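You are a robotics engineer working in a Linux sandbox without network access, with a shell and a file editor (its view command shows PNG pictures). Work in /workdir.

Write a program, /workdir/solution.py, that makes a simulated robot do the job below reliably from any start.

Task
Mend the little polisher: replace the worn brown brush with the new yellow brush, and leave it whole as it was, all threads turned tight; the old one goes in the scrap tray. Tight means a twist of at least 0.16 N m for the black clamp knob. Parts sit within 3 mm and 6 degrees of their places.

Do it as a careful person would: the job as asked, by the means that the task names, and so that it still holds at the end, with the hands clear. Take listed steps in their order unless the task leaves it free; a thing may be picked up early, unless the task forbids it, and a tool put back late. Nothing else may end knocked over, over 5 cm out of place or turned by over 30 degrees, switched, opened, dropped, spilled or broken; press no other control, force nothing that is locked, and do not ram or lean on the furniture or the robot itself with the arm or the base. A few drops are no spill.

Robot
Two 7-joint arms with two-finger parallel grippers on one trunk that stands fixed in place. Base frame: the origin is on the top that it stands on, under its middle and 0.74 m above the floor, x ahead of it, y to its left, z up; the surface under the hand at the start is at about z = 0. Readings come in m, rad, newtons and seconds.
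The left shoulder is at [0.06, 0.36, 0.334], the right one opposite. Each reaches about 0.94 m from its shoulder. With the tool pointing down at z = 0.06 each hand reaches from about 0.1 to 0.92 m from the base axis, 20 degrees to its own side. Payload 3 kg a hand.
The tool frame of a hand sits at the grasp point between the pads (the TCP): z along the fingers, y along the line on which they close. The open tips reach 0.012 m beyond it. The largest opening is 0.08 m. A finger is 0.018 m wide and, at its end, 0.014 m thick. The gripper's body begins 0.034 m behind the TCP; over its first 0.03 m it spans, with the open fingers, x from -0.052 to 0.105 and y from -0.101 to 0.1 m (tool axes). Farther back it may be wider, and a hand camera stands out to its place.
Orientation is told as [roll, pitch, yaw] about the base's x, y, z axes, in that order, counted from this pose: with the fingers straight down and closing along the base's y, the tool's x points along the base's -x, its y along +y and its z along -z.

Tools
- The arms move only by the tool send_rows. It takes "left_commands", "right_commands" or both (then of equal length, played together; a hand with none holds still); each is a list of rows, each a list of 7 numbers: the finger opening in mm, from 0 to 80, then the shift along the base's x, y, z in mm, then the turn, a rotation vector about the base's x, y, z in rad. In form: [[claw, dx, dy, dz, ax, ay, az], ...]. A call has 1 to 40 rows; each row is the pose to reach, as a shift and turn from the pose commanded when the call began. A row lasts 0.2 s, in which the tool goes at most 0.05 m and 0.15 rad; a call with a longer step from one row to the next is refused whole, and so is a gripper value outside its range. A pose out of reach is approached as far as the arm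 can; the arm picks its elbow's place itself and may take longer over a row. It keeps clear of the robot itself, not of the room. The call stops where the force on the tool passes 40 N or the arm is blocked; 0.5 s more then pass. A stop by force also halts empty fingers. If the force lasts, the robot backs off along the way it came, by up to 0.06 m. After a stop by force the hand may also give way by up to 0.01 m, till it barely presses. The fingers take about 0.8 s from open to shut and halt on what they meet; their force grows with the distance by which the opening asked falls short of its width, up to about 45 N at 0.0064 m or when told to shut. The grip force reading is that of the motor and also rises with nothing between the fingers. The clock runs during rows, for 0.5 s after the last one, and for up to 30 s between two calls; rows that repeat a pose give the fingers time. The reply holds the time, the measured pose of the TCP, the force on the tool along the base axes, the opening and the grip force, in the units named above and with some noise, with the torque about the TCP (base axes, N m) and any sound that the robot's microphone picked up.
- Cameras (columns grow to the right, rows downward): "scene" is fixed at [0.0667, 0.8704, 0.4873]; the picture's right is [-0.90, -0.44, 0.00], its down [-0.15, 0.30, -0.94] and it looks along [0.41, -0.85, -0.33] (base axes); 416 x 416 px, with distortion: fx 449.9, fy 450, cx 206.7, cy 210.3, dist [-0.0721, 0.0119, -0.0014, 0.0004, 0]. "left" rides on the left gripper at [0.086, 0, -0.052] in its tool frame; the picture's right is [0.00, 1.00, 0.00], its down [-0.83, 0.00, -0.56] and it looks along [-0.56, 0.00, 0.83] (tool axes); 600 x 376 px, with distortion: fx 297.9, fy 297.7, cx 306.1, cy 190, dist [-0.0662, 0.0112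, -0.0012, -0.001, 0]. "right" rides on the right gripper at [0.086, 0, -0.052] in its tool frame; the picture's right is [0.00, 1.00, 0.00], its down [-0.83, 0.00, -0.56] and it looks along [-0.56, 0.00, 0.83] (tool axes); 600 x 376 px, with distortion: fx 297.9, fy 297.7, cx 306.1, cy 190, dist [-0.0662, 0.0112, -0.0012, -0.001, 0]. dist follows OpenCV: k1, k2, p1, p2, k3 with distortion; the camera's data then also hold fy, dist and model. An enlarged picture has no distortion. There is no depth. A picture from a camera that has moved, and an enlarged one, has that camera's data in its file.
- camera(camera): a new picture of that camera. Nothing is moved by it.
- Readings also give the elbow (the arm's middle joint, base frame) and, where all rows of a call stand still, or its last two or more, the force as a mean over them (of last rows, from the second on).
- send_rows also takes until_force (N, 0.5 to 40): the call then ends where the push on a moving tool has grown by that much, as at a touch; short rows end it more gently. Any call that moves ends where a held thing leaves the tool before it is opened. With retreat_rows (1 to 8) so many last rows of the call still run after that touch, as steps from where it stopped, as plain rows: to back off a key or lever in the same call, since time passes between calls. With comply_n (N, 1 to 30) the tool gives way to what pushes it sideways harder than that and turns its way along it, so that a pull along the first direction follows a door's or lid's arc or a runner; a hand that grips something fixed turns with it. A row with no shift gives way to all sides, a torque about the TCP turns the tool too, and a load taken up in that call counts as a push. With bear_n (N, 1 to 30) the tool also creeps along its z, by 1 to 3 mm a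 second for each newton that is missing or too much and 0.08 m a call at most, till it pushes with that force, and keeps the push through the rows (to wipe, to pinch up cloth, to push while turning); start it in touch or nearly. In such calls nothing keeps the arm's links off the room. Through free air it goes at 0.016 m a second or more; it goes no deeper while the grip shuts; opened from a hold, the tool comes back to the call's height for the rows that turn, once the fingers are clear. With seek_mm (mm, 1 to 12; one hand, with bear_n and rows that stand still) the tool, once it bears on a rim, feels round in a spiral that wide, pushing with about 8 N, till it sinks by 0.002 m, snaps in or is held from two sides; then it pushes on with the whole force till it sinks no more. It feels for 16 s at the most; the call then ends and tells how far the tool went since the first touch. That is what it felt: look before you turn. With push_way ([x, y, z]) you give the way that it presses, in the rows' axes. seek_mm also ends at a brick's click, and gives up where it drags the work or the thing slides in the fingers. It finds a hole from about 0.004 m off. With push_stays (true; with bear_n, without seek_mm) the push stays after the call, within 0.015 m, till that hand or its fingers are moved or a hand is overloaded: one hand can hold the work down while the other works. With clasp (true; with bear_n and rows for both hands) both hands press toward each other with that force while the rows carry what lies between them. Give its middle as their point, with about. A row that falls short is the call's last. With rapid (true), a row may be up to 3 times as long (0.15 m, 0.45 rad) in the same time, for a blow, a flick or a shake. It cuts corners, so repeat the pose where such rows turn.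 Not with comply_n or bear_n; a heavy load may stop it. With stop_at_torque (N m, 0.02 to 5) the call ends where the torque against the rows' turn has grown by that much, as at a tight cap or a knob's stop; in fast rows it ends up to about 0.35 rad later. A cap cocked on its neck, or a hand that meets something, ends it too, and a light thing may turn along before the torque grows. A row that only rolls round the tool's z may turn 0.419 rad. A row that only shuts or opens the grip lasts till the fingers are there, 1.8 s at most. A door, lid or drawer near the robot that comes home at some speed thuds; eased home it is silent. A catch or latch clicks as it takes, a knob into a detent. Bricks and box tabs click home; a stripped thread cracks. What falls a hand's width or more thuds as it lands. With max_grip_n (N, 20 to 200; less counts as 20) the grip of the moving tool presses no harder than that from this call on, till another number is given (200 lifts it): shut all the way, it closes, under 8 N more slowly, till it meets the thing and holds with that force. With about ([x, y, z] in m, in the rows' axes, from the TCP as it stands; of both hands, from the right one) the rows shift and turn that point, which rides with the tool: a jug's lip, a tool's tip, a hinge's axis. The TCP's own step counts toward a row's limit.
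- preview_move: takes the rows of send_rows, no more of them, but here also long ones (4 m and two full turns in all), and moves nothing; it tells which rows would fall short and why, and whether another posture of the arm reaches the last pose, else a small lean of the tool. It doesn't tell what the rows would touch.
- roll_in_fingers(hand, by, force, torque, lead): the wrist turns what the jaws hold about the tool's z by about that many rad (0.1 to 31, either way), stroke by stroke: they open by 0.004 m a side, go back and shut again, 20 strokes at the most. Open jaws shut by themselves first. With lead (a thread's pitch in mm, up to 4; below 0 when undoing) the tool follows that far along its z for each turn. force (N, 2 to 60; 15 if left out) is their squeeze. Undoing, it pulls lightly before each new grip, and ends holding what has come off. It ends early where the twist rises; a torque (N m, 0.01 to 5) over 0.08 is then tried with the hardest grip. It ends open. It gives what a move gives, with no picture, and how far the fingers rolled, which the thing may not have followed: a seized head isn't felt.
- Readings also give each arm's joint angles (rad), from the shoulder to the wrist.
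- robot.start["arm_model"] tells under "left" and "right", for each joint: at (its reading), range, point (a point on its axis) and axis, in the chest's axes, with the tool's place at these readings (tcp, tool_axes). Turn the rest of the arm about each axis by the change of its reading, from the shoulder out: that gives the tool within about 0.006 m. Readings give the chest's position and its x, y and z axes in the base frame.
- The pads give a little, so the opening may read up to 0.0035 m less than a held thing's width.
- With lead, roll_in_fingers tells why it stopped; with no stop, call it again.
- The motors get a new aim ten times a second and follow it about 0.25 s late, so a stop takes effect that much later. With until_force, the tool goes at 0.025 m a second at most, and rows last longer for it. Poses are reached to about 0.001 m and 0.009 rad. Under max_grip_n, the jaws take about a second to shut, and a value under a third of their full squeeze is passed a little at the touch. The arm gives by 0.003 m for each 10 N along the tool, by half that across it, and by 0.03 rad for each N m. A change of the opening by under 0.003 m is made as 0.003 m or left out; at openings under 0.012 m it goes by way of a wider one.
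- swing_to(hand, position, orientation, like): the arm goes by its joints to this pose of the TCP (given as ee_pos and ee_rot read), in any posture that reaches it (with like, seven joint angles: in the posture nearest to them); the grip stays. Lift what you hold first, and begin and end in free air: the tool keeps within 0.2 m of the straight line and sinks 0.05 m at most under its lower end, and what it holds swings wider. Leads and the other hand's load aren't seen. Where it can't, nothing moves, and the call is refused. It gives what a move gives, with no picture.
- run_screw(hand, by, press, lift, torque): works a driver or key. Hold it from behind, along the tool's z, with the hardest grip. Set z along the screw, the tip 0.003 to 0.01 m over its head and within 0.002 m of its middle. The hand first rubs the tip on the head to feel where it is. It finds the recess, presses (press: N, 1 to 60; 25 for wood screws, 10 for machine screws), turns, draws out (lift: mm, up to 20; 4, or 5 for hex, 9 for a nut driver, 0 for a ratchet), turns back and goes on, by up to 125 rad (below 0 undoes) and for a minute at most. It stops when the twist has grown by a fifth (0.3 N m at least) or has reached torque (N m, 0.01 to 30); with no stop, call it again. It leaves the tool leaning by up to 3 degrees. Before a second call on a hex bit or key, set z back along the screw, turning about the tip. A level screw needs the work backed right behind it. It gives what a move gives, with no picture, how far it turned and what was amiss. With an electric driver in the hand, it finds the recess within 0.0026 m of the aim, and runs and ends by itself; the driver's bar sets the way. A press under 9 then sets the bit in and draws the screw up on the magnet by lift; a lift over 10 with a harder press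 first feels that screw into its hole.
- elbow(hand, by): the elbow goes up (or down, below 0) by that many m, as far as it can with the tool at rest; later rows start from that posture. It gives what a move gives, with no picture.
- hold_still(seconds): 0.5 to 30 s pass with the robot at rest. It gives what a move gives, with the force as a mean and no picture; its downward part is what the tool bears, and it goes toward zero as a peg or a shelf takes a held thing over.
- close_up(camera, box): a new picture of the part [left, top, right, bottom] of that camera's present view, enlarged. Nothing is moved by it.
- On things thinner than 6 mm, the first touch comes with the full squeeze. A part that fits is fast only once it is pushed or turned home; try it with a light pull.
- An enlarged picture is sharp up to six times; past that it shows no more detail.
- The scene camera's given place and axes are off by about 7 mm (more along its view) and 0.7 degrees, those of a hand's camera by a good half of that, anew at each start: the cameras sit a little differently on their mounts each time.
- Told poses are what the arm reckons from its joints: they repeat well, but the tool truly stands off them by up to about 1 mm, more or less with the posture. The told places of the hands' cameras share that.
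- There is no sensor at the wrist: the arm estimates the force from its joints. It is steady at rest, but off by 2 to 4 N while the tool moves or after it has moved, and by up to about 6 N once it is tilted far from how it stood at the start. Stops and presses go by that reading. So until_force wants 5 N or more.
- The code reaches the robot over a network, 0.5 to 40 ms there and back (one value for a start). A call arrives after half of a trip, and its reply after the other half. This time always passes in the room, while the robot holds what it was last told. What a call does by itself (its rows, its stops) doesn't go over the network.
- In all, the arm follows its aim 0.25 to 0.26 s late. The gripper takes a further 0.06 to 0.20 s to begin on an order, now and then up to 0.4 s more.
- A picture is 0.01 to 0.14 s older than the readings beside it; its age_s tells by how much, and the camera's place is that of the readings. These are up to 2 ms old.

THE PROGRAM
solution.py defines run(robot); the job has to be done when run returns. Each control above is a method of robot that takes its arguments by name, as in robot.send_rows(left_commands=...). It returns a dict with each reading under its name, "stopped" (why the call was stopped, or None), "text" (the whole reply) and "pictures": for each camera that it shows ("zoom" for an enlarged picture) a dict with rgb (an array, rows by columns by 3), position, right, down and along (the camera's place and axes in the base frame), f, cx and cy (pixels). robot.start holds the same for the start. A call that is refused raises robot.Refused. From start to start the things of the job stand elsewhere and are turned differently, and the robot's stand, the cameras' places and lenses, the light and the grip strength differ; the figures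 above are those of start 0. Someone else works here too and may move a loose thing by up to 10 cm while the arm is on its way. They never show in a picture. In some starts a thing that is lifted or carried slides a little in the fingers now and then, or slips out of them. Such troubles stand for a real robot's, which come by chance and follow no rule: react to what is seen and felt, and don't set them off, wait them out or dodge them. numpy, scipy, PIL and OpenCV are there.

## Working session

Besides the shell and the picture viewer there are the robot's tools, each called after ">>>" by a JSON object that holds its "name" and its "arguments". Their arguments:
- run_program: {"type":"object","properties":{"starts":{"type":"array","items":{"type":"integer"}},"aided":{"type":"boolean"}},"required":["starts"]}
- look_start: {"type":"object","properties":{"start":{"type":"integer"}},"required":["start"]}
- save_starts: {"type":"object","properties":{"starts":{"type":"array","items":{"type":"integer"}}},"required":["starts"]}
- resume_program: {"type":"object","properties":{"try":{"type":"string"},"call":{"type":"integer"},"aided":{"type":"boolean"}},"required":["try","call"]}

Start 0 reads:
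time_s: 0.0
left_ee_pos: [0.5477, 0.3321, 0.4524]
left_ee_rot: [-0.004, -0.005, -0.001]
left_wrist_force: [0.0, 0.0, 0.0]
left_moment: [0.0, 0.0, 0.0]
left_width: 0.08
left_grasp_force: 0.1
left_joint angles: [-0.016, -0.236, 0.065, 2.021, 0.019, 1.351, 0.042]
left_elbow: [0.0661, 0.355, 0.661]
right_ee_pos: [0.5591, -0.1061, 0.3965]
right_ee_rot: [0.0, 0.0, 0.0]
right_wrist_force: [0.0, 0.0, 0.0]
right_moment: [0.0, 0.0, 0.0]
right_width: 0.08
right_grasp_force: 0.1
right_joint angles: [0.375, -0.002, 0.096, 1.904, 0.0, 1.239, 0.469]
right_elbow: [0.133, -0.3232, 0.6499]
chest position: [0.0001, -0.0001, 0.3339]
chest axes: [[1.0, 0.0, 0.0], [0.0, 1.0, 0.0], [0.0, 0.0, 1.0]]
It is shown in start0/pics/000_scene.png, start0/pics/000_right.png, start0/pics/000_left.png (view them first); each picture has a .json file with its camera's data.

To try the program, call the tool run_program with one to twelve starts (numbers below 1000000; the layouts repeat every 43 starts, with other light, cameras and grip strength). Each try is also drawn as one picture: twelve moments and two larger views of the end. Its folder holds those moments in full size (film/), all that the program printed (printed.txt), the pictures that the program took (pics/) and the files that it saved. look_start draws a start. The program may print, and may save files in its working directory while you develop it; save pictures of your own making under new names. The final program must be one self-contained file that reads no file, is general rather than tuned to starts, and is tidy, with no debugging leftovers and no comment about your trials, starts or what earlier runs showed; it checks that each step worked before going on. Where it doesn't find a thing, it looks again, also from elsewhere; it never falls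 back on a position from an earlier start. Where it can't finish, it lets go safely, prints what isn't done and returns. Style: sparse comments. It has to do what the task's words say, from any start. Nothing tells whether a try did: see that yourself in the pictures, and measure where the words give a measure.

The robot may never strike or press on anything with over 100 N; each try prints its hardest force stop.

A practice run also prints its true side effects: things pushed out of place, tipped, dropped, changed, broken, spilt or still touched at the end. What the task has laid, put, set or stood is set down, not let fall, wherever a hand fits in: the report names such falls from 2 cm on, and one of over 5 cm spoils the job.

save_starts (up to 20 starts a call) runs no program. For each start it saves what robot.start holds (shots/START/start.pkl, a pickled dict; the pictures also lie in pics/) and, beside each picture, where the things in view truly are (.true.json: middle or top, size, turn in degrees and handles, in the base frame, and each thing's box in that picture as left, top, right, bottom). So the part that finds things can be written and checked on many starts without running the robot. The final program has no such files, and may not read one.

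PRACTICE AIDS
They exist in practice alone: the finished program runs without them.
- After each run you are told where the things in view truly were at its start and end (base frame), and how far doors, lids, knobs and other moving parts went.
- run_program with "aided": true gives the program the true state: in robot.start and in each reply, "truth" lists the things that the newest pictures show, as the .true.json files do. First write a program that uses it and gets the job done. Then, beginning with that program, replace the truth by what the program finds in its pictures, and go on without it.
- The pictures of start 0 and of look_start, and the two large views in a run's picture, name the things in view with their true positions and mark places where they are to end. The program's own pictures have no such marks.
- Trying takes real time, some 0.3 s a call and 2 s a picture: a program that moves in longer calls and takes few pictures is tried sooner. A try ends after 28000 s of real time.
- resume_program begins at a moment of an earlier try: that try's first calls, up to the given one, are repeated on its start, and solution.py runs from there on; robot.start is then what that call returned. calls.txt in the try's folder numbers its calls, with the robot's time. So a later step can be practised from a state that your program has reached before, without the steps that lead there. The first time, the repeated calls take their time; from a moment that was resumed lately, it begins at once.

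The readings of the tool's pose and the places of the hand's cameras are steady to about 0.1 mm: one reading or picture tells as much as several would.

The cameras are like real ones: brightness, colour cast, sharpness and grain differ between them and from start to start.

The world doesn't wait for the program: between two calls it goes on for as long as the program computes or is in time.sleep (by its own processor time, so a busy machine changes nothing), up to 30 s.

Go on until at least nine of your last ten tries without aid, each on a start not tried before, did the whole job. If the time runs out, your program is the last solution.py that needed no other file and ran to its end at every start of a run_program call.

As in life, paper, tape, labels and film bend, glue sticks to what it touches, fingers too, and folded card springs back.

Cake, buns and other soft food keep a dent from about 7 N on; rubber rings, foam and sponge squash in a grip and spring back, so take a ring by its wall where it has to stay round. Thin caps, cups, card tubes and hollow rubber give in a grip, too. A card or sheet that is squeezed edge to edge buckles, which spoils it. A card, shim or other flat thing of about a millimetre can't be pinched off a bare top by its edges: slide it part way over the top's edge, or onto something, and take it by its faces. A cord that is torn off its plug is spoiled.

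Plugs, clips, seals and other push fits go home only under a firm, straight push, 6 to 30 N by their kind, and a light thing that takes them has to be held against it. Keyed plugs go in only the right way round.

```bash
cd /workdir; ls -laR . | head -50; cat start0/pics/*.json; nproc; free -g; python3 -c "import numpy, scipy, cv2, PIL; print(numpy.__version__, scipy.__version__, cv2.__version__, PIL.__version__)"
```

```text
.:
total 16
drwxr-xr-x  4 agent agent 4096 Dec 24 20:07 .
drwxr-xr-x 22 root  root  4096 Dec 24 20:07 ..
drwxr-xr-x  2 agent agent 4096 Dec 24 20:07 pics
drwxr-xr-x  3 agent agent 4096 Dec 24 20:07 start0

./pics:
total 8
drwxr-xr-x 2 agent agent 4096 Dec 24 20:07 .
drwxr-xr-x 4 agent agent 4096 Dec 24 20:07 ..

./start0:
total 12
drwxr-xr-x 3 agent agent 4096 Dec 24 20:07 .
drwxr-xr-x 4 agent agent 4096 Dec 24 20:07 ..
drwxr-xr-x 2 agent agent 4096 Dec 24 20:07 pics

./start0/pics:
total 912
drwxr-xr-x 2 agent agent   4096 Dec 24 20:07 .
drwxr-xr-x 3 agent agent   4096 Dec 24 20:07 ..
-rw-r--r-- 1 agent agent    271 Jan  1  1970 000_left.json
-rw-r--r-- 1 agent agent 328967 Jan  1  1970 000_left.png
-rw-r--r-- 1 agent agent    275 Jan  1  1970 000_right.json
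-rw-r--r-- 1 agent agent 327818 Jan  1  1970 000_right.png
-rw-r--r-- 1 agent agent    277 Jan  1  1970 000_scene.json
-rw-r--r-- 1 agent agent 248905 Jan  1  1970 000_scene.png
{"position": [0.4595, 0.3316, 0.504], "right": [0.0019, 1.0, -0.003], "down": [0.8238, 0.0001, 0.567], "along": [0.567, -0.0036, -0.8238], "f": 297.9, "cx": 306.1, "cy": 190.0, "fy": 297.7, "dist": [-0.0662, 0.0112, -0.0012, -0.001, 0], "model": "radial", "age_s": 0.049}{"position": [0.4721, -0.1065, 0.4479], "right": [-0.0003, 1.0, 0.0003], "down": [0.8262, 0.0001, 0.5634], "along": [0.5634, 0.0004, -0.8262], "f": 297.9, "cx": 306.1, "cy": 190.0, "fy": 297.7, "dist": [-0.0662, 0.0112, -0.0012, -0.001, 0], "model": "radial", "age_s": 0.025}{"position": [0.0667, 0.8704, 0.4873], "right": [-0.8997, -0.4365, 0.0], "down": [-0.1452, 0.2994, -0.943], "along": [0.4116, -0.8484, -0.3328], "f": 449.9, "cx": 206.7, "cy": 210.3, "fy": 450.0, "dist": [-0.0721, 0.0119, -0.0014, 0.0004, 0], "model": "radial", "age_s": 0.052}2
               total        used        free      shared  buff/cache   available
Mem:               3           0           3           0           0           3
Swap:              0           0           0
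2.3.5 1.16.1 4.12.0 12.3.0
```

View /workdir/start0/pics/000_scene.png

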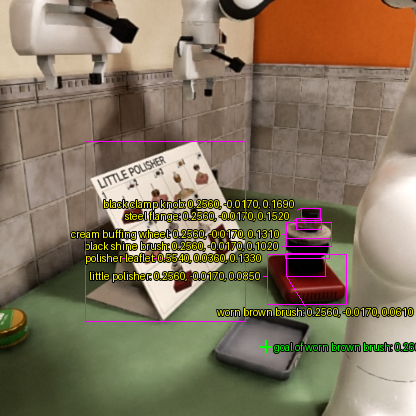

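View /workdir/start0/pics/000_right.png

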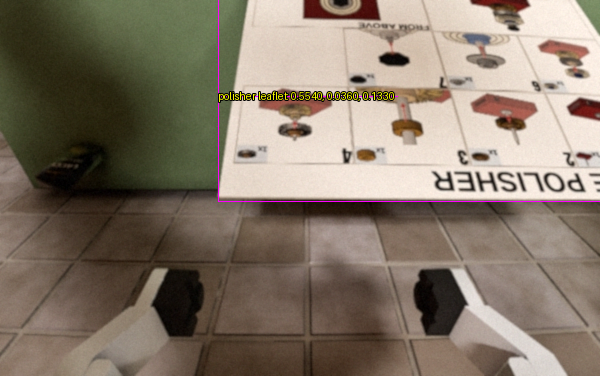

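View /workdir/start0/pics/000_left.png

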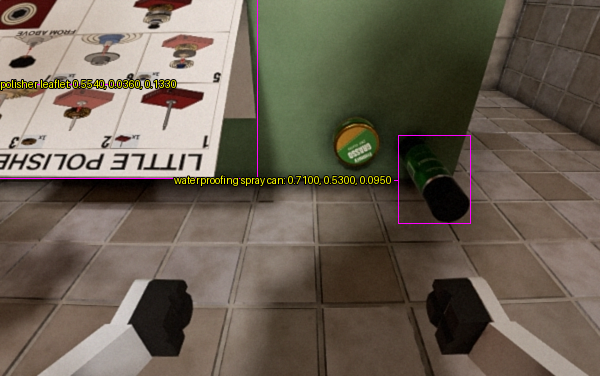

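>>> {"name": "save_starts", "arguments": {"starts": [0,1,2,3,4,5,6,7,8,9,10,11,12,13,14,15,16,17,18,19]}}

```text
shots/0: start.pkl, pics/000_scene.true.json, pics/000_right.true.json, pics/000_left.true.json
shots/1: start.pkl, pics/000_scene.true.json, pics/000_right.true.json, pics/000_left.true.json
shots/2: start.pkl, pics/000_scene.true.json, pics/000_right.true.json, pics/000_left.true.json
shots/3: start.pkl, pics/000_scene.true.json, pics/000_right.true.json, pics/000_left.true.json
shots/4: start.pkl, pics/000_scene.true.json, pics/000_right.true.json, pics/000_left.true.json
shots/5: start.pkl, pics/000_scene.true.json, pics/000_right.true.json, pics/000_left.true.json
shots/6: start.pkl, pics/000_scene.true.json, pics/000_right.true.json, pics/000_left.true.json
shots/7: start.pkl, pics/000_scene.true.json, pics/000_right.true.json, pics/000_left.true.json
shots/8: start.pkl, pics/000_scene.true.json, pics/000_right.true.json, pics/000_left.true.json
shots/9: start.pkl, pics/000_scene.true.json, pics/000_right.true.json, pics/000_left.true.json
shots/10: start.pkl, pics/000_scene.true.json, pics/000_right.true.json, pics/000_left.true.json
shots/11: start.pkl, pics/000_scene.true.json, pics/000_right.true.json, pics/000_left.true.json
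shots/12: start.pkl, pics/000_scene.true.json, pics/000_right.true.json, pics/000_left.true.json
shots/13: start.pkl, pics/000_scene.true.json, pics/000_right.true.json, pics/000_left.true.json
shots/14: start.pkl, pics/000_scene.true.json, pics/000_right.true.json, pics/000_left.true.json
shots/15: start.pkl, pics/000_scene.true.json, pics/000_right.true.json, pics/000_left.true.json
shots/16: start.pkl, pics/000_scene.true.json, pics/000_right.true.json, pics/000_left.true.json
shots/17: start.pkl, pics/000_scene.true.json, pics/000_right.true.json, pics/000_left.true.json
shots/18: start.pkl, pics/000_scene.true.json, pics/000_right.true.json, pics/000_left.true.json
shots/19: start.pkl, pics/000_scene.true.json, pics/000_right.true.json, pics/000_left.true.json
```

>>> {"name": "look_start", "arguments": {"start": 1}}

```text
time_s: 0.0
left_ee_pos: [0.4801, -0.0684, 0.3696]
left_ee_rot: [0.0, 0.002, 0.0]
left_wrist_force: [0.0, 0.0, 0.0]
left_moment: [0.0, 0.0, 0.0]
left_width: 0.0801
left_grasp_force: 0.0
left_joint angles: [0.726, 0.134, 0.073, 1.799, -0.01, 1.21, 0.803]
left_elbow: [0.149, 0.2729, 0.6359]
right_ee_pos: [0.406, -0.514, 0.413]
right_ee_rot: [0.002, -0.002, 0.002]
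right_wrist_force: [0.0, 0.0, 0.0]
right_moment: [0.0, 0.0, 0.0]
right_width: 0.0801
right_grasp_force: 0.0
right_joint angles: [-0.38, -0.572, -0.033, 2.416, -0.016, 1.297, -0.405]
right_elbow: [-0.0348, -0.3251, 0.6441]
chest position: [-0.0001, 0.0, 0.3338]
chest axes: [[1.0, 0.0, 0.0], [0.0, 1.0, 0.0], [0.0, 0.0, 1.0]]
pictures: runs/002_start1/pics/000_scene.png, runs/002_start1/pics/000_right.png, runs/002_start1/pics/000_left.png
```

```bash
cd /workdir; ls shots/0 shots/0/pics; for f in shots/0/pics/*.true.json; do echo $f; cat $f; echo; done; python3 -c "
import pickle
s=pickle.load(open('shots/0/start.pkl','rb'))
for k,v in s.items():
    if k!='pictures': print(k, ':', v)
print({k:{kk:(vv if kk!='rgb' else vv.shape) for kk,vv in v.items()} for k,v in s['pictures'].items()})
"
```

```text
shots/0:
pics
start.pkl

shots/0/pics:
000_left.json
000_left.png
000_left.true.json
000_right.json
000_right.png
000_right.true.json
000_scene.json
000_scene.png
000_scene.true.json
shots/0/pics/000_left.true.json
{"time_s": 0.0, "things": [{"name": "little polisher", "centre": [0.256, -0.017, 0.085], "size": [0.17, 0.13, 0.17], "yaw": -57.0, "tilt": 0, "foot_top_z": [0.0, 0.17]}, {"name": "black shine brush", "centre": [0.256, -0.017, 0.102], "size": [0.094, 0.089, 0.029], "yaw": -57.0, "tilt": 0, "foot_top_z": [0.087, 0.116]}, {"name": "cream buffing wheel", "centre": [0.256, -0.017, 0.131], "size": [0.094, 0.089, 0.029], "yaw": -57.0, "tilt": 0, "foot_top_z": [0.116, 0.145]}, {"name": "steel flange", "centre": [0.256, -0.017, 0.152], "size": [0.052, 0.052, 0.013], "yaw": -57.0, "tilt": 0, "foot_top_z": [0.145, 0.158]}, {"name": "black clamp knob", "centre": [0.256, -0.017, 0.169], "size": [0.039, 0.039, 0.02], "yaw": -57.0, "tilt": 0, "foot_top_z": [0.159, 0.179]}, {"name":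 "worn brown brush", "centre": [0.256, -0.017, 0.061], "size": [0.094, 0.089, 0.029], "yaw": -57.0, "tilt": 0, "foot_top_z": [0.046, 0.075]}, {"name": "scrap tray", "top": [0.26, 0.235, 0.004], "size": [0.144, 0.124], "yaw": -90.0}, {"name": "polisher leaflet", "centre": [0.554, 0.036, 0.133], "size": [0.42, 0.193, 0.265], "yaw": -91.0, "tilt": 0, "foot_top_z": [0.0, 0.265], "box": [-8, -14, 257, 178]}, {"name": "waterproofing spray can", "centre": [0.71, 0.53, 0.095], "size": [0.052, 0.051, 0.19], "yaw": -90.0, "tilt": 0, "foot_top_z": [0.0, 0.19], "box": [398, 135, 470, 223]}]}
shots/0/pics/000_right.true.json
{"time_s": 0.0, "things": [{"name": "little polisher", "centre": [0.256, -0.017, 0.085], "size": [0.17, 0.13, 0.17], "yaw": -57.0, "tilt": 0, "foot_top_z": [0.0, 0.17]}, {"name": "black shine brush", "centre": [0.256, -0.017, 0.102], "size": [0.094, 0.089, 0.029], "yaw": -57.0, "tilt": 0, "foot_top_z": [0.087, 0.116]}, {"name": "cream buffing wheel", "centre": [0.256, -0.017, 0.131], "size": [0.094, 0.089, 0.029], "yaw": -57.0, "tilt": 0, "foot_top_z": [0.116, 0.145]}, {"name": "steel flange", "centre": [0.256, -0.017, 0.152], "size": [0.052, 0.052, 0.013], "yaw": -57.0, "tilt": 0, "foot_top_z": [0.145, 0.158]}, {"name": "black clamp knob", "centre": [0.256, -0.017, 0.169], "size": [0.039, 0.039, 0.02], "yaw": -57.0, "tilt": 0, "foot_top_z": [0.159, 0.179]}, {"name": "worn brown brush", "centre": [0.256, -0.017, 0.061], "size": [0.094, 0.089, 0.029], "yaw": -57.0, "tilt": 0, "foot_top_z": [0.046, 0.075]}, {"name": "scrap tray", "top": [0.26, 0.235, 0.004], "size": [0.144, 0.124], "yaw": -90.0}, {"name": "polisher leaflet", "centre": [0.554, 0.036, 0.133], "size": [0.42, 0.193, 0.265], "yaw": -91.0, "tilt": 0, "foot_top_z": [0.0, 0.265], "box": [218, -14, 618, 201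]}, {"name": "waterproofing spray can", "centre": [0.71, 0.53, 0.095], "size": [0.052, 0.051, 0.19], "yaw": -90.0, "tilt": 0, "foot_top_z": [0.0, 0.19]}]}
shots/0/pics/000_scene.true.json
{"time_s": 0.0, "things": [{"name": "little polisher", "centre": [0.256, -0.017, 0.085], "size": [0.17, 0.13, 0.17], "yaw": -57.0, "tilt": 0, "foot_top_z": [0.0, 0.17], "box": [267, 254, 346, 304]}, {"name": "black shine brush", "centre": [0.256, -0.017, 0.102], "size": [0.094, 0.089, 0.029], "yaw": -57.0, "tilt": 0, "foot_top_z": [0.087, 0.116], "box": [285, 238, 329, 258]}, {"name": "cream buffing wheel", "centre": [0.256, -0.017, 0.131], "size": [0.094, 0.089, 0.029], "yaw": -57.0, "tilt": 0, "foot_top_z": [0.116, 0.145], "box": [286, 222, 331, 246]}, {"name": "steel flange", "centre": [0.256, -0.017, 0.152], "size": [0.052, 0.052, 0.013], "yaw": -57.0, "tilt": 0, "foot_top_z": [0.145, 0.158], "box": [296, 218, 321, 229]}, {"name": "black clamp knob", "centre": [0.256, -0.017, 0.169], "size": [0.039, 0.039, 0.02], "yaw": -57.0, "tilt": 0, "foot_top_z": [0.159, 0.179], "box": [301, 208, 320, 220]}, {"name": "worn brown brush", "centre": [0.256, -0.017, 0.061], "size": [0.094, 0.089, 0.029], "yaw": -57.0, "tilt": 0, "foot_top_z": [0.046, 0.075], "box": [286, 253, 325, 276]}, {"name": "scrap tray", "top": [0.26, 0.235, 0.004], "size": [0.144, 0.124], "yaw": -90.0}, {"name": "polisher leaflet", "centre": [0.554, 0.036, 0.133], "size": [0.42, 0.193, 0.265], "yaw": -91.0, "tilt": 0, "foot_top_z": [0.0, 0.265], "box": [85, 141, 245, 321]}, {"name": "waterproofing spray can", "centre": [0.71, 0.53, 0.095], "size": [0.052, 0.051, 0.19], "yaw": -90.0, "tilt": 0, "foot_top_z": [0.0, 0.19]}]}
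stopped : None
text : time_s: 0.0
left_ee_pos: [0.5477, 0.3321, 0.4524]
left_ee_rot: [-0.004, -0.005, -0.001]
left_wrist_force: [0.0, 0.0, 0.0]
left_moment: [0.0, 0.0, 0.0]
left_width: 0.08
left_grasp_force: 0.1
left_joint angles: [-0.016, -0.236, 0.065, 2.021, 0.019, 1.351, 0.042]
left_elbow: [0.0661, 0.355, 0.661]
right_ee_pos: [0.5591, -0.1061, 0.3965]
right_ee_rot: [0.0, 0.0, 0.0]
right_wrist_force: [0.0, 0.0, 0.0]
right_moment: [0.0, 0.0, 0.0]
right_width: 0.08
right_grasp_force: 0.1
right_joint angles: [0.375, -0.002, 0.096, 1.904, 0.0, 1.239, 0.469]
right_elbow: [0.133, -0.3232, 0.6499]
chest position: [0.0001, -0.0001, 0.3339]
chest axes: [[1.0, 0.0, 0.0], [0.0, 1.0, 0.0], [0.0, 0.0, 1.0]]
time_s : 0.0
left_ee_pos : [0.5477, 0.3321, 0.4524]
left_ee_rot : [-0.004, -0.005, -0.001]
left_wrist_force : [0.0, 0.0, 0.0]
left_moment : [0.0, 0.0, 0.0]
left_width : 0.08
left_grasp_force : 0.1
left_joint angles : [-0.016, -0.236, 0.065, 2.021, 0.019, 1.351, 0.042]
left_elbow : [0.0661, 0.355, 0.661]
right_ee_pos : [0.5591, -0.1061, 0.3965]
right_ee_rot : [0.0, 0.0, 0.0]
right_wrist_force : [0.0, 0.0, 0.0]
right_moment : [0.0, 0.0, 0.0]
right_width : 0.08
right_grasp_force : 0.1
right_joint angles : [0.375, -0.002, 0.096, 1.904, 0.0, 1.239, 0.469]
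right_elbow : [0.133, -0.3232, 0.6499]
chest position : [0.0001, -0.0001, 0.3339]
chest axes : [[1.0, 0.0, 0.0], [0.0, 1.0, 0.0], [0.0, 0.0, 1.0]]
arm_model : {'left': {'at': [-0.01536, -0.23562, 0.06405, 2.02144, 0.01868, 1.35001, 0.04119], 'range': [[-2.86234, 2.86234], [-1.72788, 1.72788], [-2.86234, 2.86234], [0.10472, 3.03687], [-2.86234, 2.86234], [-0.57596, 3.12414], [-3.64774, 2.07694]], 'point': [[0.06, 0.36, 0.0], [0.06, 0.36, 0.0], [-0.0137, 0.3589, 0.3073], [0.0664, 0.3548, 0.3265], [0.4587, 0.3364, 0.325], [0.4587, 0.3364, 0.325], [0.5472, 0.3322, 0.2184]], 'axis': [[0.0, 0.0, -1.0], [-0.0153, 0.9999, 0.0], [0.2333, 0.0036, -0.9724], [0.0469, 0.9988, 0.0149], [-0.9759, 0.0427, 0.2139], [0.043, 0.9991, -0.0033], [-0.005, 0.0035, 1.0]], 'slides': [False, False, False, False, False, False, False], 'tcp': [0.5477, 0.3319, 0.1184], 'tool_axes': [[-1.0, 0.0018, -0.005], [0.0018, 1.0, -0.0035], [0.005, -0.0035, -1.0]]}, 'right': {'at': [0.3749, -0.00227, 0.09582, 1.90398, -0.00035, 1.23936, 0.47037], 'range': [[-2.86234, 2.86234], [-1.72788, 1.72788], [-2.86234, 2.86234], [0.10472, 3.03687], [-2.86234, 2.86234], [-0.57596, 3.12414], [-3.64774, 2.07694]], 'point': [[0.06, -0.36, 0.0], [0.06, -0.36, 0.0], [0.0593, -0.3603, 0.316], [0.1328, -0.3228, 0.3162], [0.4804, -0.1459, 0.2695], [0.4804, -0.1459, 0.2695], [0.5589, -0.106, 0.1625]], 'axis': [[0.0, 0.0, 1.0], [-0.3663, 0.9305, 0.0], [-0.0021, -0.0008, 1.0], [-0.4537, 0.8912, -0.0002], [0.8429, 0.429, -0.3249], [-0.4538, 0.8911, -0.0005], [0.0007, -0.0002, -1.0]], 'slides': [False, False, False, False, False, False, False], 'tcp': [0.559, -0.106, 0.0625], 'tool_axes': [[-1.0, -0.0007, -0.0007], [-0.0007, 1.0, -0.0002], [0.0007, -0.0002, -1.0]]}}
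{'scene': {'position': array([0.0667, 0.8704, 0.4873]), 'right': array([-0.8997, -0.4365,  0.    ]), 'down': array([-0.1452,  0.2994, -0.943 ]), 'along': array([ 0.4116, -0.8484, -0.3328]), 'f': 449.9, 'cx': 206.7, 'cy': 210.3, 'fy': 450.0, 'dist': array([-0.0721,  0.0119, -0.0014,  0.0004,  0.    ]), 'model': 'radial', 'age_s': 0.052, 'rgb': (416, 416, 3)}, 'right': {'position': array([ 0.4721, -0.1065,  0.4479]), 'right': array([-3.e-04,  1.e+00,  3.e-04]), 'down': array([8.262e-01, 1.000e-04, 5.634e-01]), 'along': array([ 5.634e-01,  4.000e-04, -8.262e-01]), 'f': 297.9, 'cx': 306.1, 'cy': 190.0, 'fy': 297.7, 'dist': array([-0.0662,  0.0112, -0.0012, -0.001 ,  0.    ]), 'model': 'radial', 'age_s': 0.025, 'rgb': (376, 600, 3)}, 'left': {'position': array([0.4595, 0.3316, 0.504 ]), 'right': array([ 0.0019,  1.    , -0.003 ]), 'down': array([8.238e-01, 1.000e-04, 5.670e-01]), 'along': array([ 0.567 , -0.0036, -0.8238]), 'f': 297.9, 'cx': 306.1, 'cy': 190.0, 'fy': 297.7, 'dist': array([-0.0662,  0.0112, -0.0012, -0.001 ,  0.    ]), 'model': 'radial', 'age_s': 0.049, 'rgb': (376, 600, 3)}}
```

```bash
cd /workdir; python3 -c "
from PIL import Image
ims=[Image.open(f'shots/{i}/pics/000_scene.png') for i in range(20)]
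W=Image.new('RGB',(416*4,416*3))
for i,im in enumerate(ims[:12]): W.paste(im,((i%4)*416,(i//4)*416))
W.save('pics/m_scene.png')
print([im.size for im in ims])
"
```

```text
[(416, 416), (416, 416), (416, 416), (416, 416), (416, 416), (416, 416), (416, 416), (416, 416), (416, 416), (416, 416), (416, 416), (416, 416), (416, 416), (416, 416), (416, 416), (416, 416), (416, 416), (416, 416), (416, 416), (416, 416)]
```

View /workdir/pics/m_scene.png

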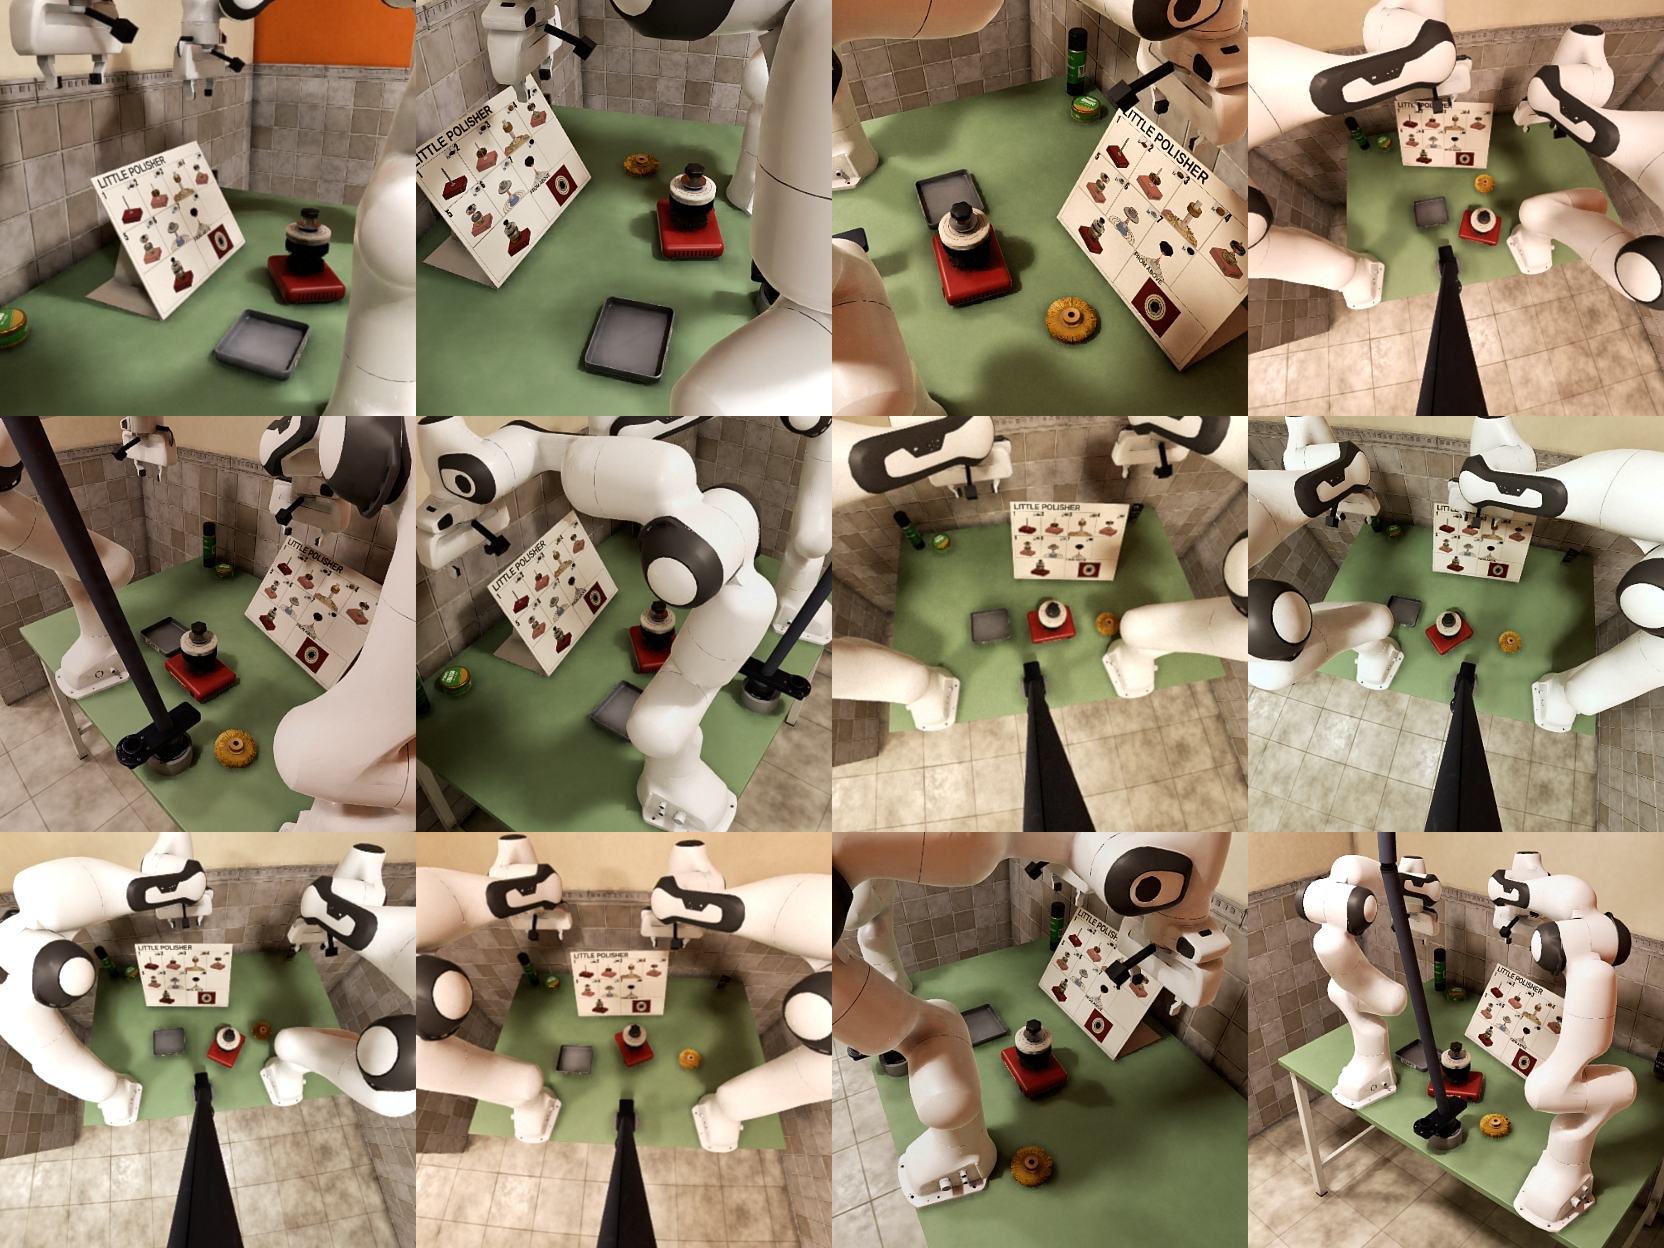

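>>> {"name": "save_starts", "arguments": {"starts": [20,21,22,23,24,25,26,27,28,29,30,31,32,33,34,35,36,37,38,39]}}

```text
shots/20: start.pkl, pics/000_scene.true.json, pics/000_right.true.json, pics/000_left.true.json
shots/21: start.pkl, pics/000_scene.true.json, pics/000_right.true.json, pics/000_left.true.json
shots/22: start.pkl, pics/000_scene.true.json, pics/000_right.true.json, pics/000_left.true.json
shots/23: start.pkl, pics/000_scene.true.json, pics/000_right.true.json, pics/000_left.true.json
shots/24: start.pkl, pics/000_scene.true.json, pics/000_right.true.json, pics/000_left.true.json
shots/25: start.pkl, pics/000_scene.true.json, pics/000_right.true.json, pics/000_left.true.json
shots/26: start.pkl, pics/000_scene.true.json, pics/000_right.true.json, pics/000_left.true.json
shots/27: start.pkl, pics/000_scene.true.json, pics/000_right.true.json, pics/000_left.true.json
shots/28: start.pkl, pics/000_scene.true.json, pics/000_right.true.json, pics/000_left.true.json
shots/29: start.pkl, pics/000_scene.true.json, pics/000_right.true.json, pics/000_left.true.json
shots/30: start.pkl, pics/000_scene.true.json, pics/000_right.true.json, pics/000_left.true.json
shots/31: start.pkl, pics/000_scene.true.json, pics/000_right.true.json, pics/000_left.true.json
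shots/32: start.pkl, pics/000_scene.true.json, pics/000_right.true.json, pics/000_left.true.json
shots/33: start.pkl, pics/000_scene.true.json, pics/000_right.true.json, pics/000_left.true.json
shots/34: start.pkl, pics/000_scene.true.json, pics/000_right.true.json, pics/000_left.true.json
shots/35: start.pkl, pics/000_scene.true.json, pics/000_right.true.json, pics/000_left.true.json
shots/36: start.pkl, pics/000_scene.true.json, pics/000_right.true.json, pics/000_left.true.json
shots/37: start.pkl, pics/000_scene.true.json, pics/000_right.true.json, pics/000_left.true.json
shots/38: start.pkl, pics/000_scene.true.json, pics/000_right.true.json, pics/000_left.true.json
shots/39: start.pkl, pics/000_scene.true.json, pics/000_right.true.json, pics/000_left.true.json
```

>>> {"name": "save_starts", "arguments": {"starts": [40,41,42,43,44,86]}}

```text
shots/40: start.pkl, pics/000_scene.true.json, pics/000_right.true.json, pics/000_left.true.json
shots/41: start.pkl, pics/000_scene.true.json, pics/000_right.true.json, pics/000_left.true.json
shots/42: start.pkl, pics/000_scene.true.json, pics/000_right.true.json, pics/000_left.true.json
shots/43: start.pkl, pics/000_scene.true.json, pics/000_right.true.json, pics/000_left.true.json
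shots/44: start.pkl, pics/000_scene.true.json, pics/000_right.true.json, pics/000_left.true.json
shots/86: start.pkl, pics/000_scene.true.json, pics/000_right.true.json, pics/000_left.true.json
```

```bash
cd /workdir; cat > tab.py <<'E'
import json,pickle,glob,numpy as np
names={}
for i in list(range(45))+[86]:
    T={}
    for c in ['scene','left','right']:
        for t in json.load(open(f'shots/{i}/pics/000_{c}.true.json'))['things']:
            T[t['name']]=t
    s=pickle.load(open(f'shots/{i}/start.pkl','rb'))
    def g(n):
        if n not in T: return '-'.center(24)
        t=T[n]; p=t.get('centre',t.get('top')); return '%6.3f %6.3f %5.3f %4.0f'%(*p,t['yaw'])
    print(i,'P',g('little polisher'),'| Y',g('new yellow brush'),'| T',g('scrap tray'),'| L',g('polisher leaflet'),'|',np.round(s['left_ee_pos'],2),np.round(s['right_ee_pos'],2))
    for n,t in T.items(): names.setdefault(n,[]).append((i,t))
for n,l in names.items():
    print(n,len(l),set((tuple(t['size']),tuple(t.get('foot_top_z',[]))) for i,t in l))
E
python3 tab.py
```

```text
0 P  0.256 -0.017 0.085  -57 | Y            -             | T  0.260  0.235 0.004  -90 | L  0.554  0.036 0.133  -91 | [0.55 0.33 0.45] [ 0.56 -0.11  0.4 ]
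1 P  0.204 -0.173 0.085  -75 | Y  0.362 -0.414 0.015   19 | T  0.260  0.135 0.004  -90 | L  0.605 -0.138 0.133  -99 | [ 0.48 -0.07  0.37] [ 0.41 -0.51  0.41]
2 P  0.254 -0.068 0.085  -93 | Y  0.390 -0.260 0.015  115 | T  0.260  0.135 0.004  -90 | L  0.592 -0.202 0.133  -82 | [0.54 0.22 0.44] [ 0.54 -0.26  0.42]
3 P  0.142 -0.166 0.085 -115 | Y  0.356 -0.241 0.015   16 | T  0.260  0.035 0.004  -90 | L  0.585 -0.090 0.133 -104 | [ 0.41 -0.05  0.46] [ 0.34 -0.38  0.37]
4 P  0.216  0.141 0.085  -95 | Y  0.116 -0.090 0.015   73 | T  0.260  0.335 0.004  -90 | L  0.572  0.036 0.133 -105 | [0.34 0.47 0.46] [0.48 0.05 0.37]
5 P  0.314  0.006 0.085  -45 | Y            -             | T  0.260  0.235 0.004  -90 | L  0.629  0.063 0.133  -82 | [0.53 0.39 0.46] [ 0.59 -0.14  0.36]
6 P  0.224 -0.098 0.085  -89 | Y  0.196 -0.321 0.015   80 | T  0.260  0.135 0.004  -90 | L  0.519 -0.207 0.133 -100 | [0.48 0.08 0.43] [ 0.49 -0.39  0.42]
7 P  0.201  0.105 0.085  -43 | Y  0.221 -0.154 0.015 -163 | T  0.260  0.335 0.011  -90 | L  0.613  0.057 0.133  -86 | [0.39 0.46 0.38] [0.48 0.06 0.37]
8 P  0.200 -0.130 0.085  -33 | Y  0.263 -0.318 0.015  157 | T  0.260  0.135 0.004  -90 | L  0.544  0.023 0.133  -97 | [ 0.6  -0.    0.36] [ 0.41 -0.43  0.38]
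9 P  0.330 -0.022 0.085 -156 | Y  0.281 -0.275 0.015  156 | T  0.260  0.235 0.004  -90 | L  0.602  0.050 0.133  -86 | [0.57 0.31 0.4 ] [ 0.55 -0.12  0.4 ]
10 P  0.322 -0.202 0.085  -91 | Y  0.181 -0.456 0.015  -84 | T  0.260  0.035 0.004  -90 | L  0.630 -0.064 0.133  -88 | [ 0.48 -0.07  0.43] [ 0.42 -0.45  0.41]
11 P  0.201  0.123 0.085  -60 | Y  0.132 -0.087 0.015  -30 | T  0.260  0.335 0.011  -90 | L  0.518  0.080 0.133 -105 | [0.41 0.48 0.37] [0.48 0.09 0.44]
12 P  0.254 -0.068 0.085  -98 | Y  0.204 -0.302 0.015   -2 | T  0.260  0.135 0.004  -90 | L  0.524 -0.012 0.133  -99 | [0.62 0.25 0.46] [ 0.5  -0.27  0.44]
13 P  0.207 -0.116 0.085 -113 | Y  0.446 -0.187 0.015 -166 | T            -             | L  0.639 -0.106 0.133  -90 | [0.41 0.04 0.46] [ 0.54 -0.38  0.38]
14 P  0.300 -0.092 0.085 -124 | Y            -             | T  0.210  0.135 0.004  -90 | L  0.556 -0.130 0.133  -89 | [0.53 0.14 0.46] [ 0.44 -0.34  0.46]
15 P  0.332  0.001 0.085  -84 | Y  0.112 -0.144 0.015  176 | T  0.260  0.235 0.011  -90 | L  0.575  0.082 0.133 -105 | [0.49 0.26 0.36] [ 0.62 -0.22  0.42]
16 P  0.249 -0.143 0.085  -85 | Y  0.233 -0.359 0.015   33 | T  0.260  0.135 0.004  -90 | L  0.593 -0.088 0.133  -83 | [0.48 0.04 0.44] [ 0.39 -0.38  0.4 ]
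17 P  0.218 -0.116 0.085  -50 | Y  0.335 -0.314 0.015   59 | T  0.260  0.135 0.004  -90 | L  0.522  0.017 0.133  -84 | [0.48 0.04 0.41] [ 0.5  -0.41  0.41]
18 P  0.237 -0.153 0.085 -130 | Y  0.271 -0.361 0.015   84 | T  0.260  0.085 0.004  -90 | L  0.595 -0.017 0.133  -92 | [ 0.41 -0.04  0.46] [ 0.39 -0.49  0.38]
19 P  0.273 -0.072 0.085 -131 | Y  0.320 -0.293 0.015  -33 | T  0.260  0.235 0.004  -90 | L  0.571 -0.063 0.133  -88 | [0.52 0.15 0.43] [ 0.64 -0.25  0.42]
20 P  0.145 -0.157 0.085 -103 | Y  0.285 -0.359 0.015  146 | T  0.210  0.085 0.004  -90 | L  0.517 -0.095 0.133  -91 | [ 0.53 -0.04  0.4 ] [ 0.41 -0.46  0.38]
21 P  0.176 -0.078 0.085  -68 | Y  0.303 -0.303 0.015   81 | T  0.260  0.135 0.004  -90 | L  0.515 -0.224 0.133  -80 | [0.53 0.1  0.45] [ 0.51 -0.35  0.38]
22 P  0.222 -0.203 0.085 -140 | Y            -             | T  0.260  0.035 0.004  -90 | L  0.611 -0.216 0.133  -80 | [ 0.51 -0.1   0.43] [ 0.4  -0.43  0.39]
23 P  0.262 -0.227 0.085  -88 | Y  0.364 -0.415 0.015   17 | T  0.260  0.035 0.004  -90 | L  0.615 -0.163 0.133  -92 | [ 0.48 -0.09  0.45] [ 0.43 -0.51  0.36]
24 P  0.312 -0.116 0.085 -101 | Y  0.225 -0.331 0.015  104 | T  0.260  0.135 0.004  -90 | L  0.562 -0.063 0.133 -107 | [0.55 0.13 0.43] [ 0.45 -0.29  0.4 ]
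25 P  0.352 -0.203 0.085  -49 | Y  0.228 -0.479 0.015 -109 | T  0.260  0.035 0.004  -90 | L  0.619 -0.225 0.133  -79 | [ 0.48 -0.05  0.39] [ 0.37 -0.38  0.43]
26 P  0.319 -0.042 0.085  -90 | Y  0.315 -0.321 0.015   -3 | T  0.210  0.185 0.004  -90 | L  0.574 -0.090 0.133  -99 | [0.64 0.24 0.42] [ 0.57 -0.29  0.38]
27 P  0.292 -0.065 0.085 -138 | Y  0.281 -0.296 0.015  -28 | T  0.260  0.235 0.004  -90 | L  0.574  0.081 0.133 -109 | [0.55 0.22 0.44] [ 0.63 -0.28  0.4 ]
28 P  0.278  0.139 0.085  -46 | Y  0.272 -0.052 0.015  152 | T  0.260  0.335 0.004  -90 | L  0.590  0.108 0.133  -88 | [0.44 0.45 0.45] [0.56 0.06 0.35]
29 P  0.211 -0.056 0.085  -32 | Y  0.188 -0.236 0.015  -68 | T  0.260  0.235 0.004  -90 | L  0.538 -0.038 0.133  -70 | [0.64 0.26 0.46] [ 0.52 -0.19  0.4 ]
30 P  0.276 -0.144 0.085 -110 | Y  0.236 -0.392 0.015   -6 | T  0.260  0.135 0.004  -90 | L  0.593 -0.117 0.133  -97 | [0.48 0.06 0.4 ] [ 0.44 -0.36  0.46]
31 P  0.281 -0.153 0.085  177 | Y  0.343 -0.318 0.015  166 | T  0.260  0.135 0.004  -90 | L  0.589 -0.189 0.133  -72 | [0.56 0.02 0.41] [ 0.43 -0.32  0.41]
32 P  0.354 -0.099 0.085  -42 | Y  0.162 -0.206 0.015  -21 | T  0.260  0.135 0.004  -90 | L  0.606 -0.067 0.133  -81 | [0.57 0.14 0.37] [ 0.54 -0.36  0.45]
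33 P  0.316  0.192 0.085  -75 | Y  0.183 -0.064 0.015  -73 | T  0.260  0.435 0.011  -90 | L  0.632  0.129 0.133  -86 | [0.39 0.52 0.39] [0.59 0.03 0.42]
34 P  0.177  0.085 0.085 -128 | Y  0.277 -0.154 0.015  113 | T  0.260  0.335 0.004  -90 | L  0.490  0.155 0.133 -106 | [0.41 0.53 0.41] [0.53 0.01 0.43]
35 P  0.357 -0.074 0.085 -126 | Y  0.332 -0.329 0.015  -61 | T  0.260  0.135 0.004  -90 | L  0.641 -0.140 0.133  -91 | [0.64 0.25 0.37] [ 0.58 -0.39  0.44]
36 P  0.267 -0.107 0.085  -81 | Y  0.228 -0.318 0.015   37 | T  0.260  0.185 0.004  -90 | L  0.625 -0.078 0.133  -99 | [0.64 0.2  0.36] [ 0.48 -0.26  0.43]
37 P  0.213 -0.215 0.085 -146 | Y            -             | T  0.160  0.035 0.004  -90 | L  0.486 -0.246 0.133  -89 | [ 0.48 -0.08  0.45] [ 0.42 -0.56  0.44]
38 P  0.371 -0.100 0.085 -118 | Y  0.153 -0.125 0.015  -65 | T  0.260  0.135 0.004  -90 | L            -             | [0.64 0.22 0.46] [ 0.5  -0.37  0.36]
39 P  0.316  0.022 0.085  -44 | Y  0.329 -0.221 0.015   66 | T  0.260  0.235 0.004  -90 | L  0.553 -0.057 0.133  -91 | [0.44 0.36 0.41] [ 0.48 -0.07  0.36]
40 P  0.344 -0.070 0.085  -83 | Y            -             | T  0.260  0.135 0.004  -90 | L  0.581 -0.225 0.133  -85 | [0.55 0.24 0.42] [ 0.53 -0.24  0.45]
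41 P  0.217 -0.128 0.085 -154 | Y  0.291 -0.312 0.015    8 | T  0.260  0.135 0.004  -90 | L  0.628 -0.020 0.133 -101 | [ 0.55 -0.01  0.38] [ 0.39 -0.39  0.43]
42 P  0.224 -0.081 0.085 -109 | Y  0.061 -0.200 0.015 -167 | T  0.260  0.135 0.004  -90 | L  0.634 -0.110 0.133  -92 | [0.66 0.22 0.44] [ 0.56 -0.31  0.45]
43 P  0.256 -0.017 0.085  -57 | Y  0.070 -0.185 0.015   70 | T  0.260  0.235 0.011  -90 | L  0.554  0.036 0.133  -91 | [0.47 0.29 0.37] [ 0.56 -0.1   0.36]
44 P  0.204 -0.173 0.085  -75 | Y  0.362 -0.414 0.015   19 | T  0.260  0.135 0.004  -90 | L  0.605 -0.138 0.133  -99 | [ 0.62 -0.02  0.38] [ 0.43 -0.42  0.46]
86 P  0.256 -0.017 0.085  -57 | Y  0.070 -0.185 0.015   70 | T  0.260  0.235 0.011  -90 | L  0.554  0.036 0.133  -91 | [0.47 0.27 0.4 ] [ 0.49 -0.17  0.4 ]
little polisher 46 {((0.17, 0.13, 0.17), (0.0, 0.17))}
black shine brush 46 {((0.094, 0.089, 0.029), (0.087, 0.116))}
cream buffing wheel 46 {((0.094, 0.089, 0.029), (0.116, 0.145))}
steel flange 46 {((0.052, 0.052, 0.013), (0.145, 0.158))}
black clamp knob 46 {((0.039, 0.039, 0.02), (0.159, 0.179))}
worn brown brush 44 {((0.094, 0.089, 0.029), (0.046, 0.075))}
scrap tray 45 {((0.144, 0.124), ()), ((0.15, 0.13, 0.022), (0.0, 0.022))}
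polisher leaflet 45 {((0.42, 0.193, 0.265), (0.0, 0.265))}
waterproofing spray can 17 {((0.052, 0.051, 0.19), (0.0, 0.19))}
new yellow brush 40 {((0.094, 0.089, 0.029), (0.0, 0.029))}
leather grease tin 9 {((0.08, 0.078, 0.036), (0.0, 0.036))}
shoelace box 10 {((0.045, 0.02, 0.1), (0.0, 0.1))}
```

```bash
cd /workdir; mkdir -p dev; cat > dev/lib.py <<'E'
import numpy as np, cv2, pickle, time
from scipy.spatial.transform import Rotation as Rot
R0 = np.diag([-1.0, 1.0, -1.0])
def rmat(rpy): return Rot.from_euler('xyz', rpy).as_matrix() @ R0
def rpy_of(R): return Rot.from_matrix(R @ R0).as_euler('xyz')
def down(yaw, pitch=0.0, roll=0.0): return rmat([roll, pitch, yaw])
class Bot:
    def __init__(s, robot):
        s.r = robot; s.st = dict(robot.start); s.grip = {h: min(80, s.st[h+'_width']*1000) for h in ('left', 'right')}; s.n = 0
    def upd(s, rep):
        for k, v in rep.items():
            if k != 'pictures': s.st[k] = v
        s.last = rep
        return rep
    def pos(s, h): return np.array(s.st[h+'_ee_pos'], float)
    def R(s, h): return rmat(s.st[h+'_ee_rot'])
    def rows(s, h, rows, **kw):
        rep = s.upd(s.r.send_rows(**{h+'_commands': [[float(x) for x in r] for r in rows]}, **kw))
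        s.grip[h] = rows[-1][0]
        return rep
    def move(s, h, p=None, R=None, grip=None, step=0.04, astep=0.12, hold=0, **kw):
        g = s.grip[h] if grip is None else grip
        d = np.zeros(3) if p is None else np.array(p) - s.pos(h)
        w = np.zeros(3) if R is None else Rot.from_matrix(R @ s.R(h).T).as_rotvec()
        n = max(1, int(np.ceil(max(np.linalg.norm(d)/step, np.linalg.norm(w)/astep))))
        if n + hold > 40:
            s.move(h, s.pos(h)+d/2, Rot.from_rotvec(w/2).as_matrix() @ s.R(h), grip, step, astep, 0, **kw)
            return s.move(h, p, R, grip, step, astep, hold, **kw)
        rows = [[g, *(d*1000*k/n), *(w*k/n)] for k in range(1, n+1)]
        rows += [rows[-1]]*hold
        return s.rows(h, rows, **kw)
    def show(s, h, tag=''):
        st = s.st
        print(tag, 't=%.1f' % st['time_s'], h, 'p', np.round(s.pos(h), 4), 'r', st[h+'_ee_rot'], 'F', st[h+'_wrist_force'], 'M', st[h+'_moment'], 'w', st[h+'_width'], 'gf', st[h+'_grasp_force'], 'stop', st.get('stopped'), 'q', st[h+'_joint angles'])
    def truth(s, name):
        T = s.st['truth']
        if isinstance(T, dict): T = T['things']
        for t in T:
            if t['name'] == name: return t
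E
cat > dev/e1.py <<'E'
def run(robot):
    b = Bot(robot)
    print(b.st['truth'])
    P = np.array(b.truth('little polisher')['centre']); P[2] = 0
    r = b.move('right', [0.36, 0.03, 0.33], down(0)); b.show('right'); print(r['text']); print(list(r['pictures']))
    r = robot.camera(camera='right'); print(r['text'])
    r = b.move('right', [0.40, 0.035, 0.28], down(0, -0.3)); b.show('right')
    robot.camera(camera='right')
    for box in ([100,0,300,150],[300,0,500,150],[100,120,300,270],[300,120,500,270]):
        r = robot.close_up(camera='right', box=box)
    print(r['text'], {k:(v if k!='rgb' else v.shape) for k,v in r['pictures']['zoom'].items()})
    r = b.move('right', [P[0]+0.05, P[1], 0.30], down(0, 0.59)); b.show('right')
    robot.camera(camera='right')
    robot.close_up(camera='right', box=[200,90,400,290])
    r = b.move('right', [P[0], P[1]-0.15, 0.25], down(np.pi/2)); b.show('right')
    r = b.move('right', [P[0], P[1]-0.13, 0.18], down(np.pi/2,-0.4)); b.show('right')
    robot.camera(camera='right')
    robot.close_up(camera='right', box=[200,50,400,300])
    r = b.move('right', [P[0], P[1]-0.13, 0.12], down(np.pi/2,-0.8)); b.show('right')
    robot.camera(camera='right')
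    robot.close_up(camera='right', box=[200,50,400,300])
E
cat dev/lib.py dev/e1.py > solution.py
```

```text
(no output)
```

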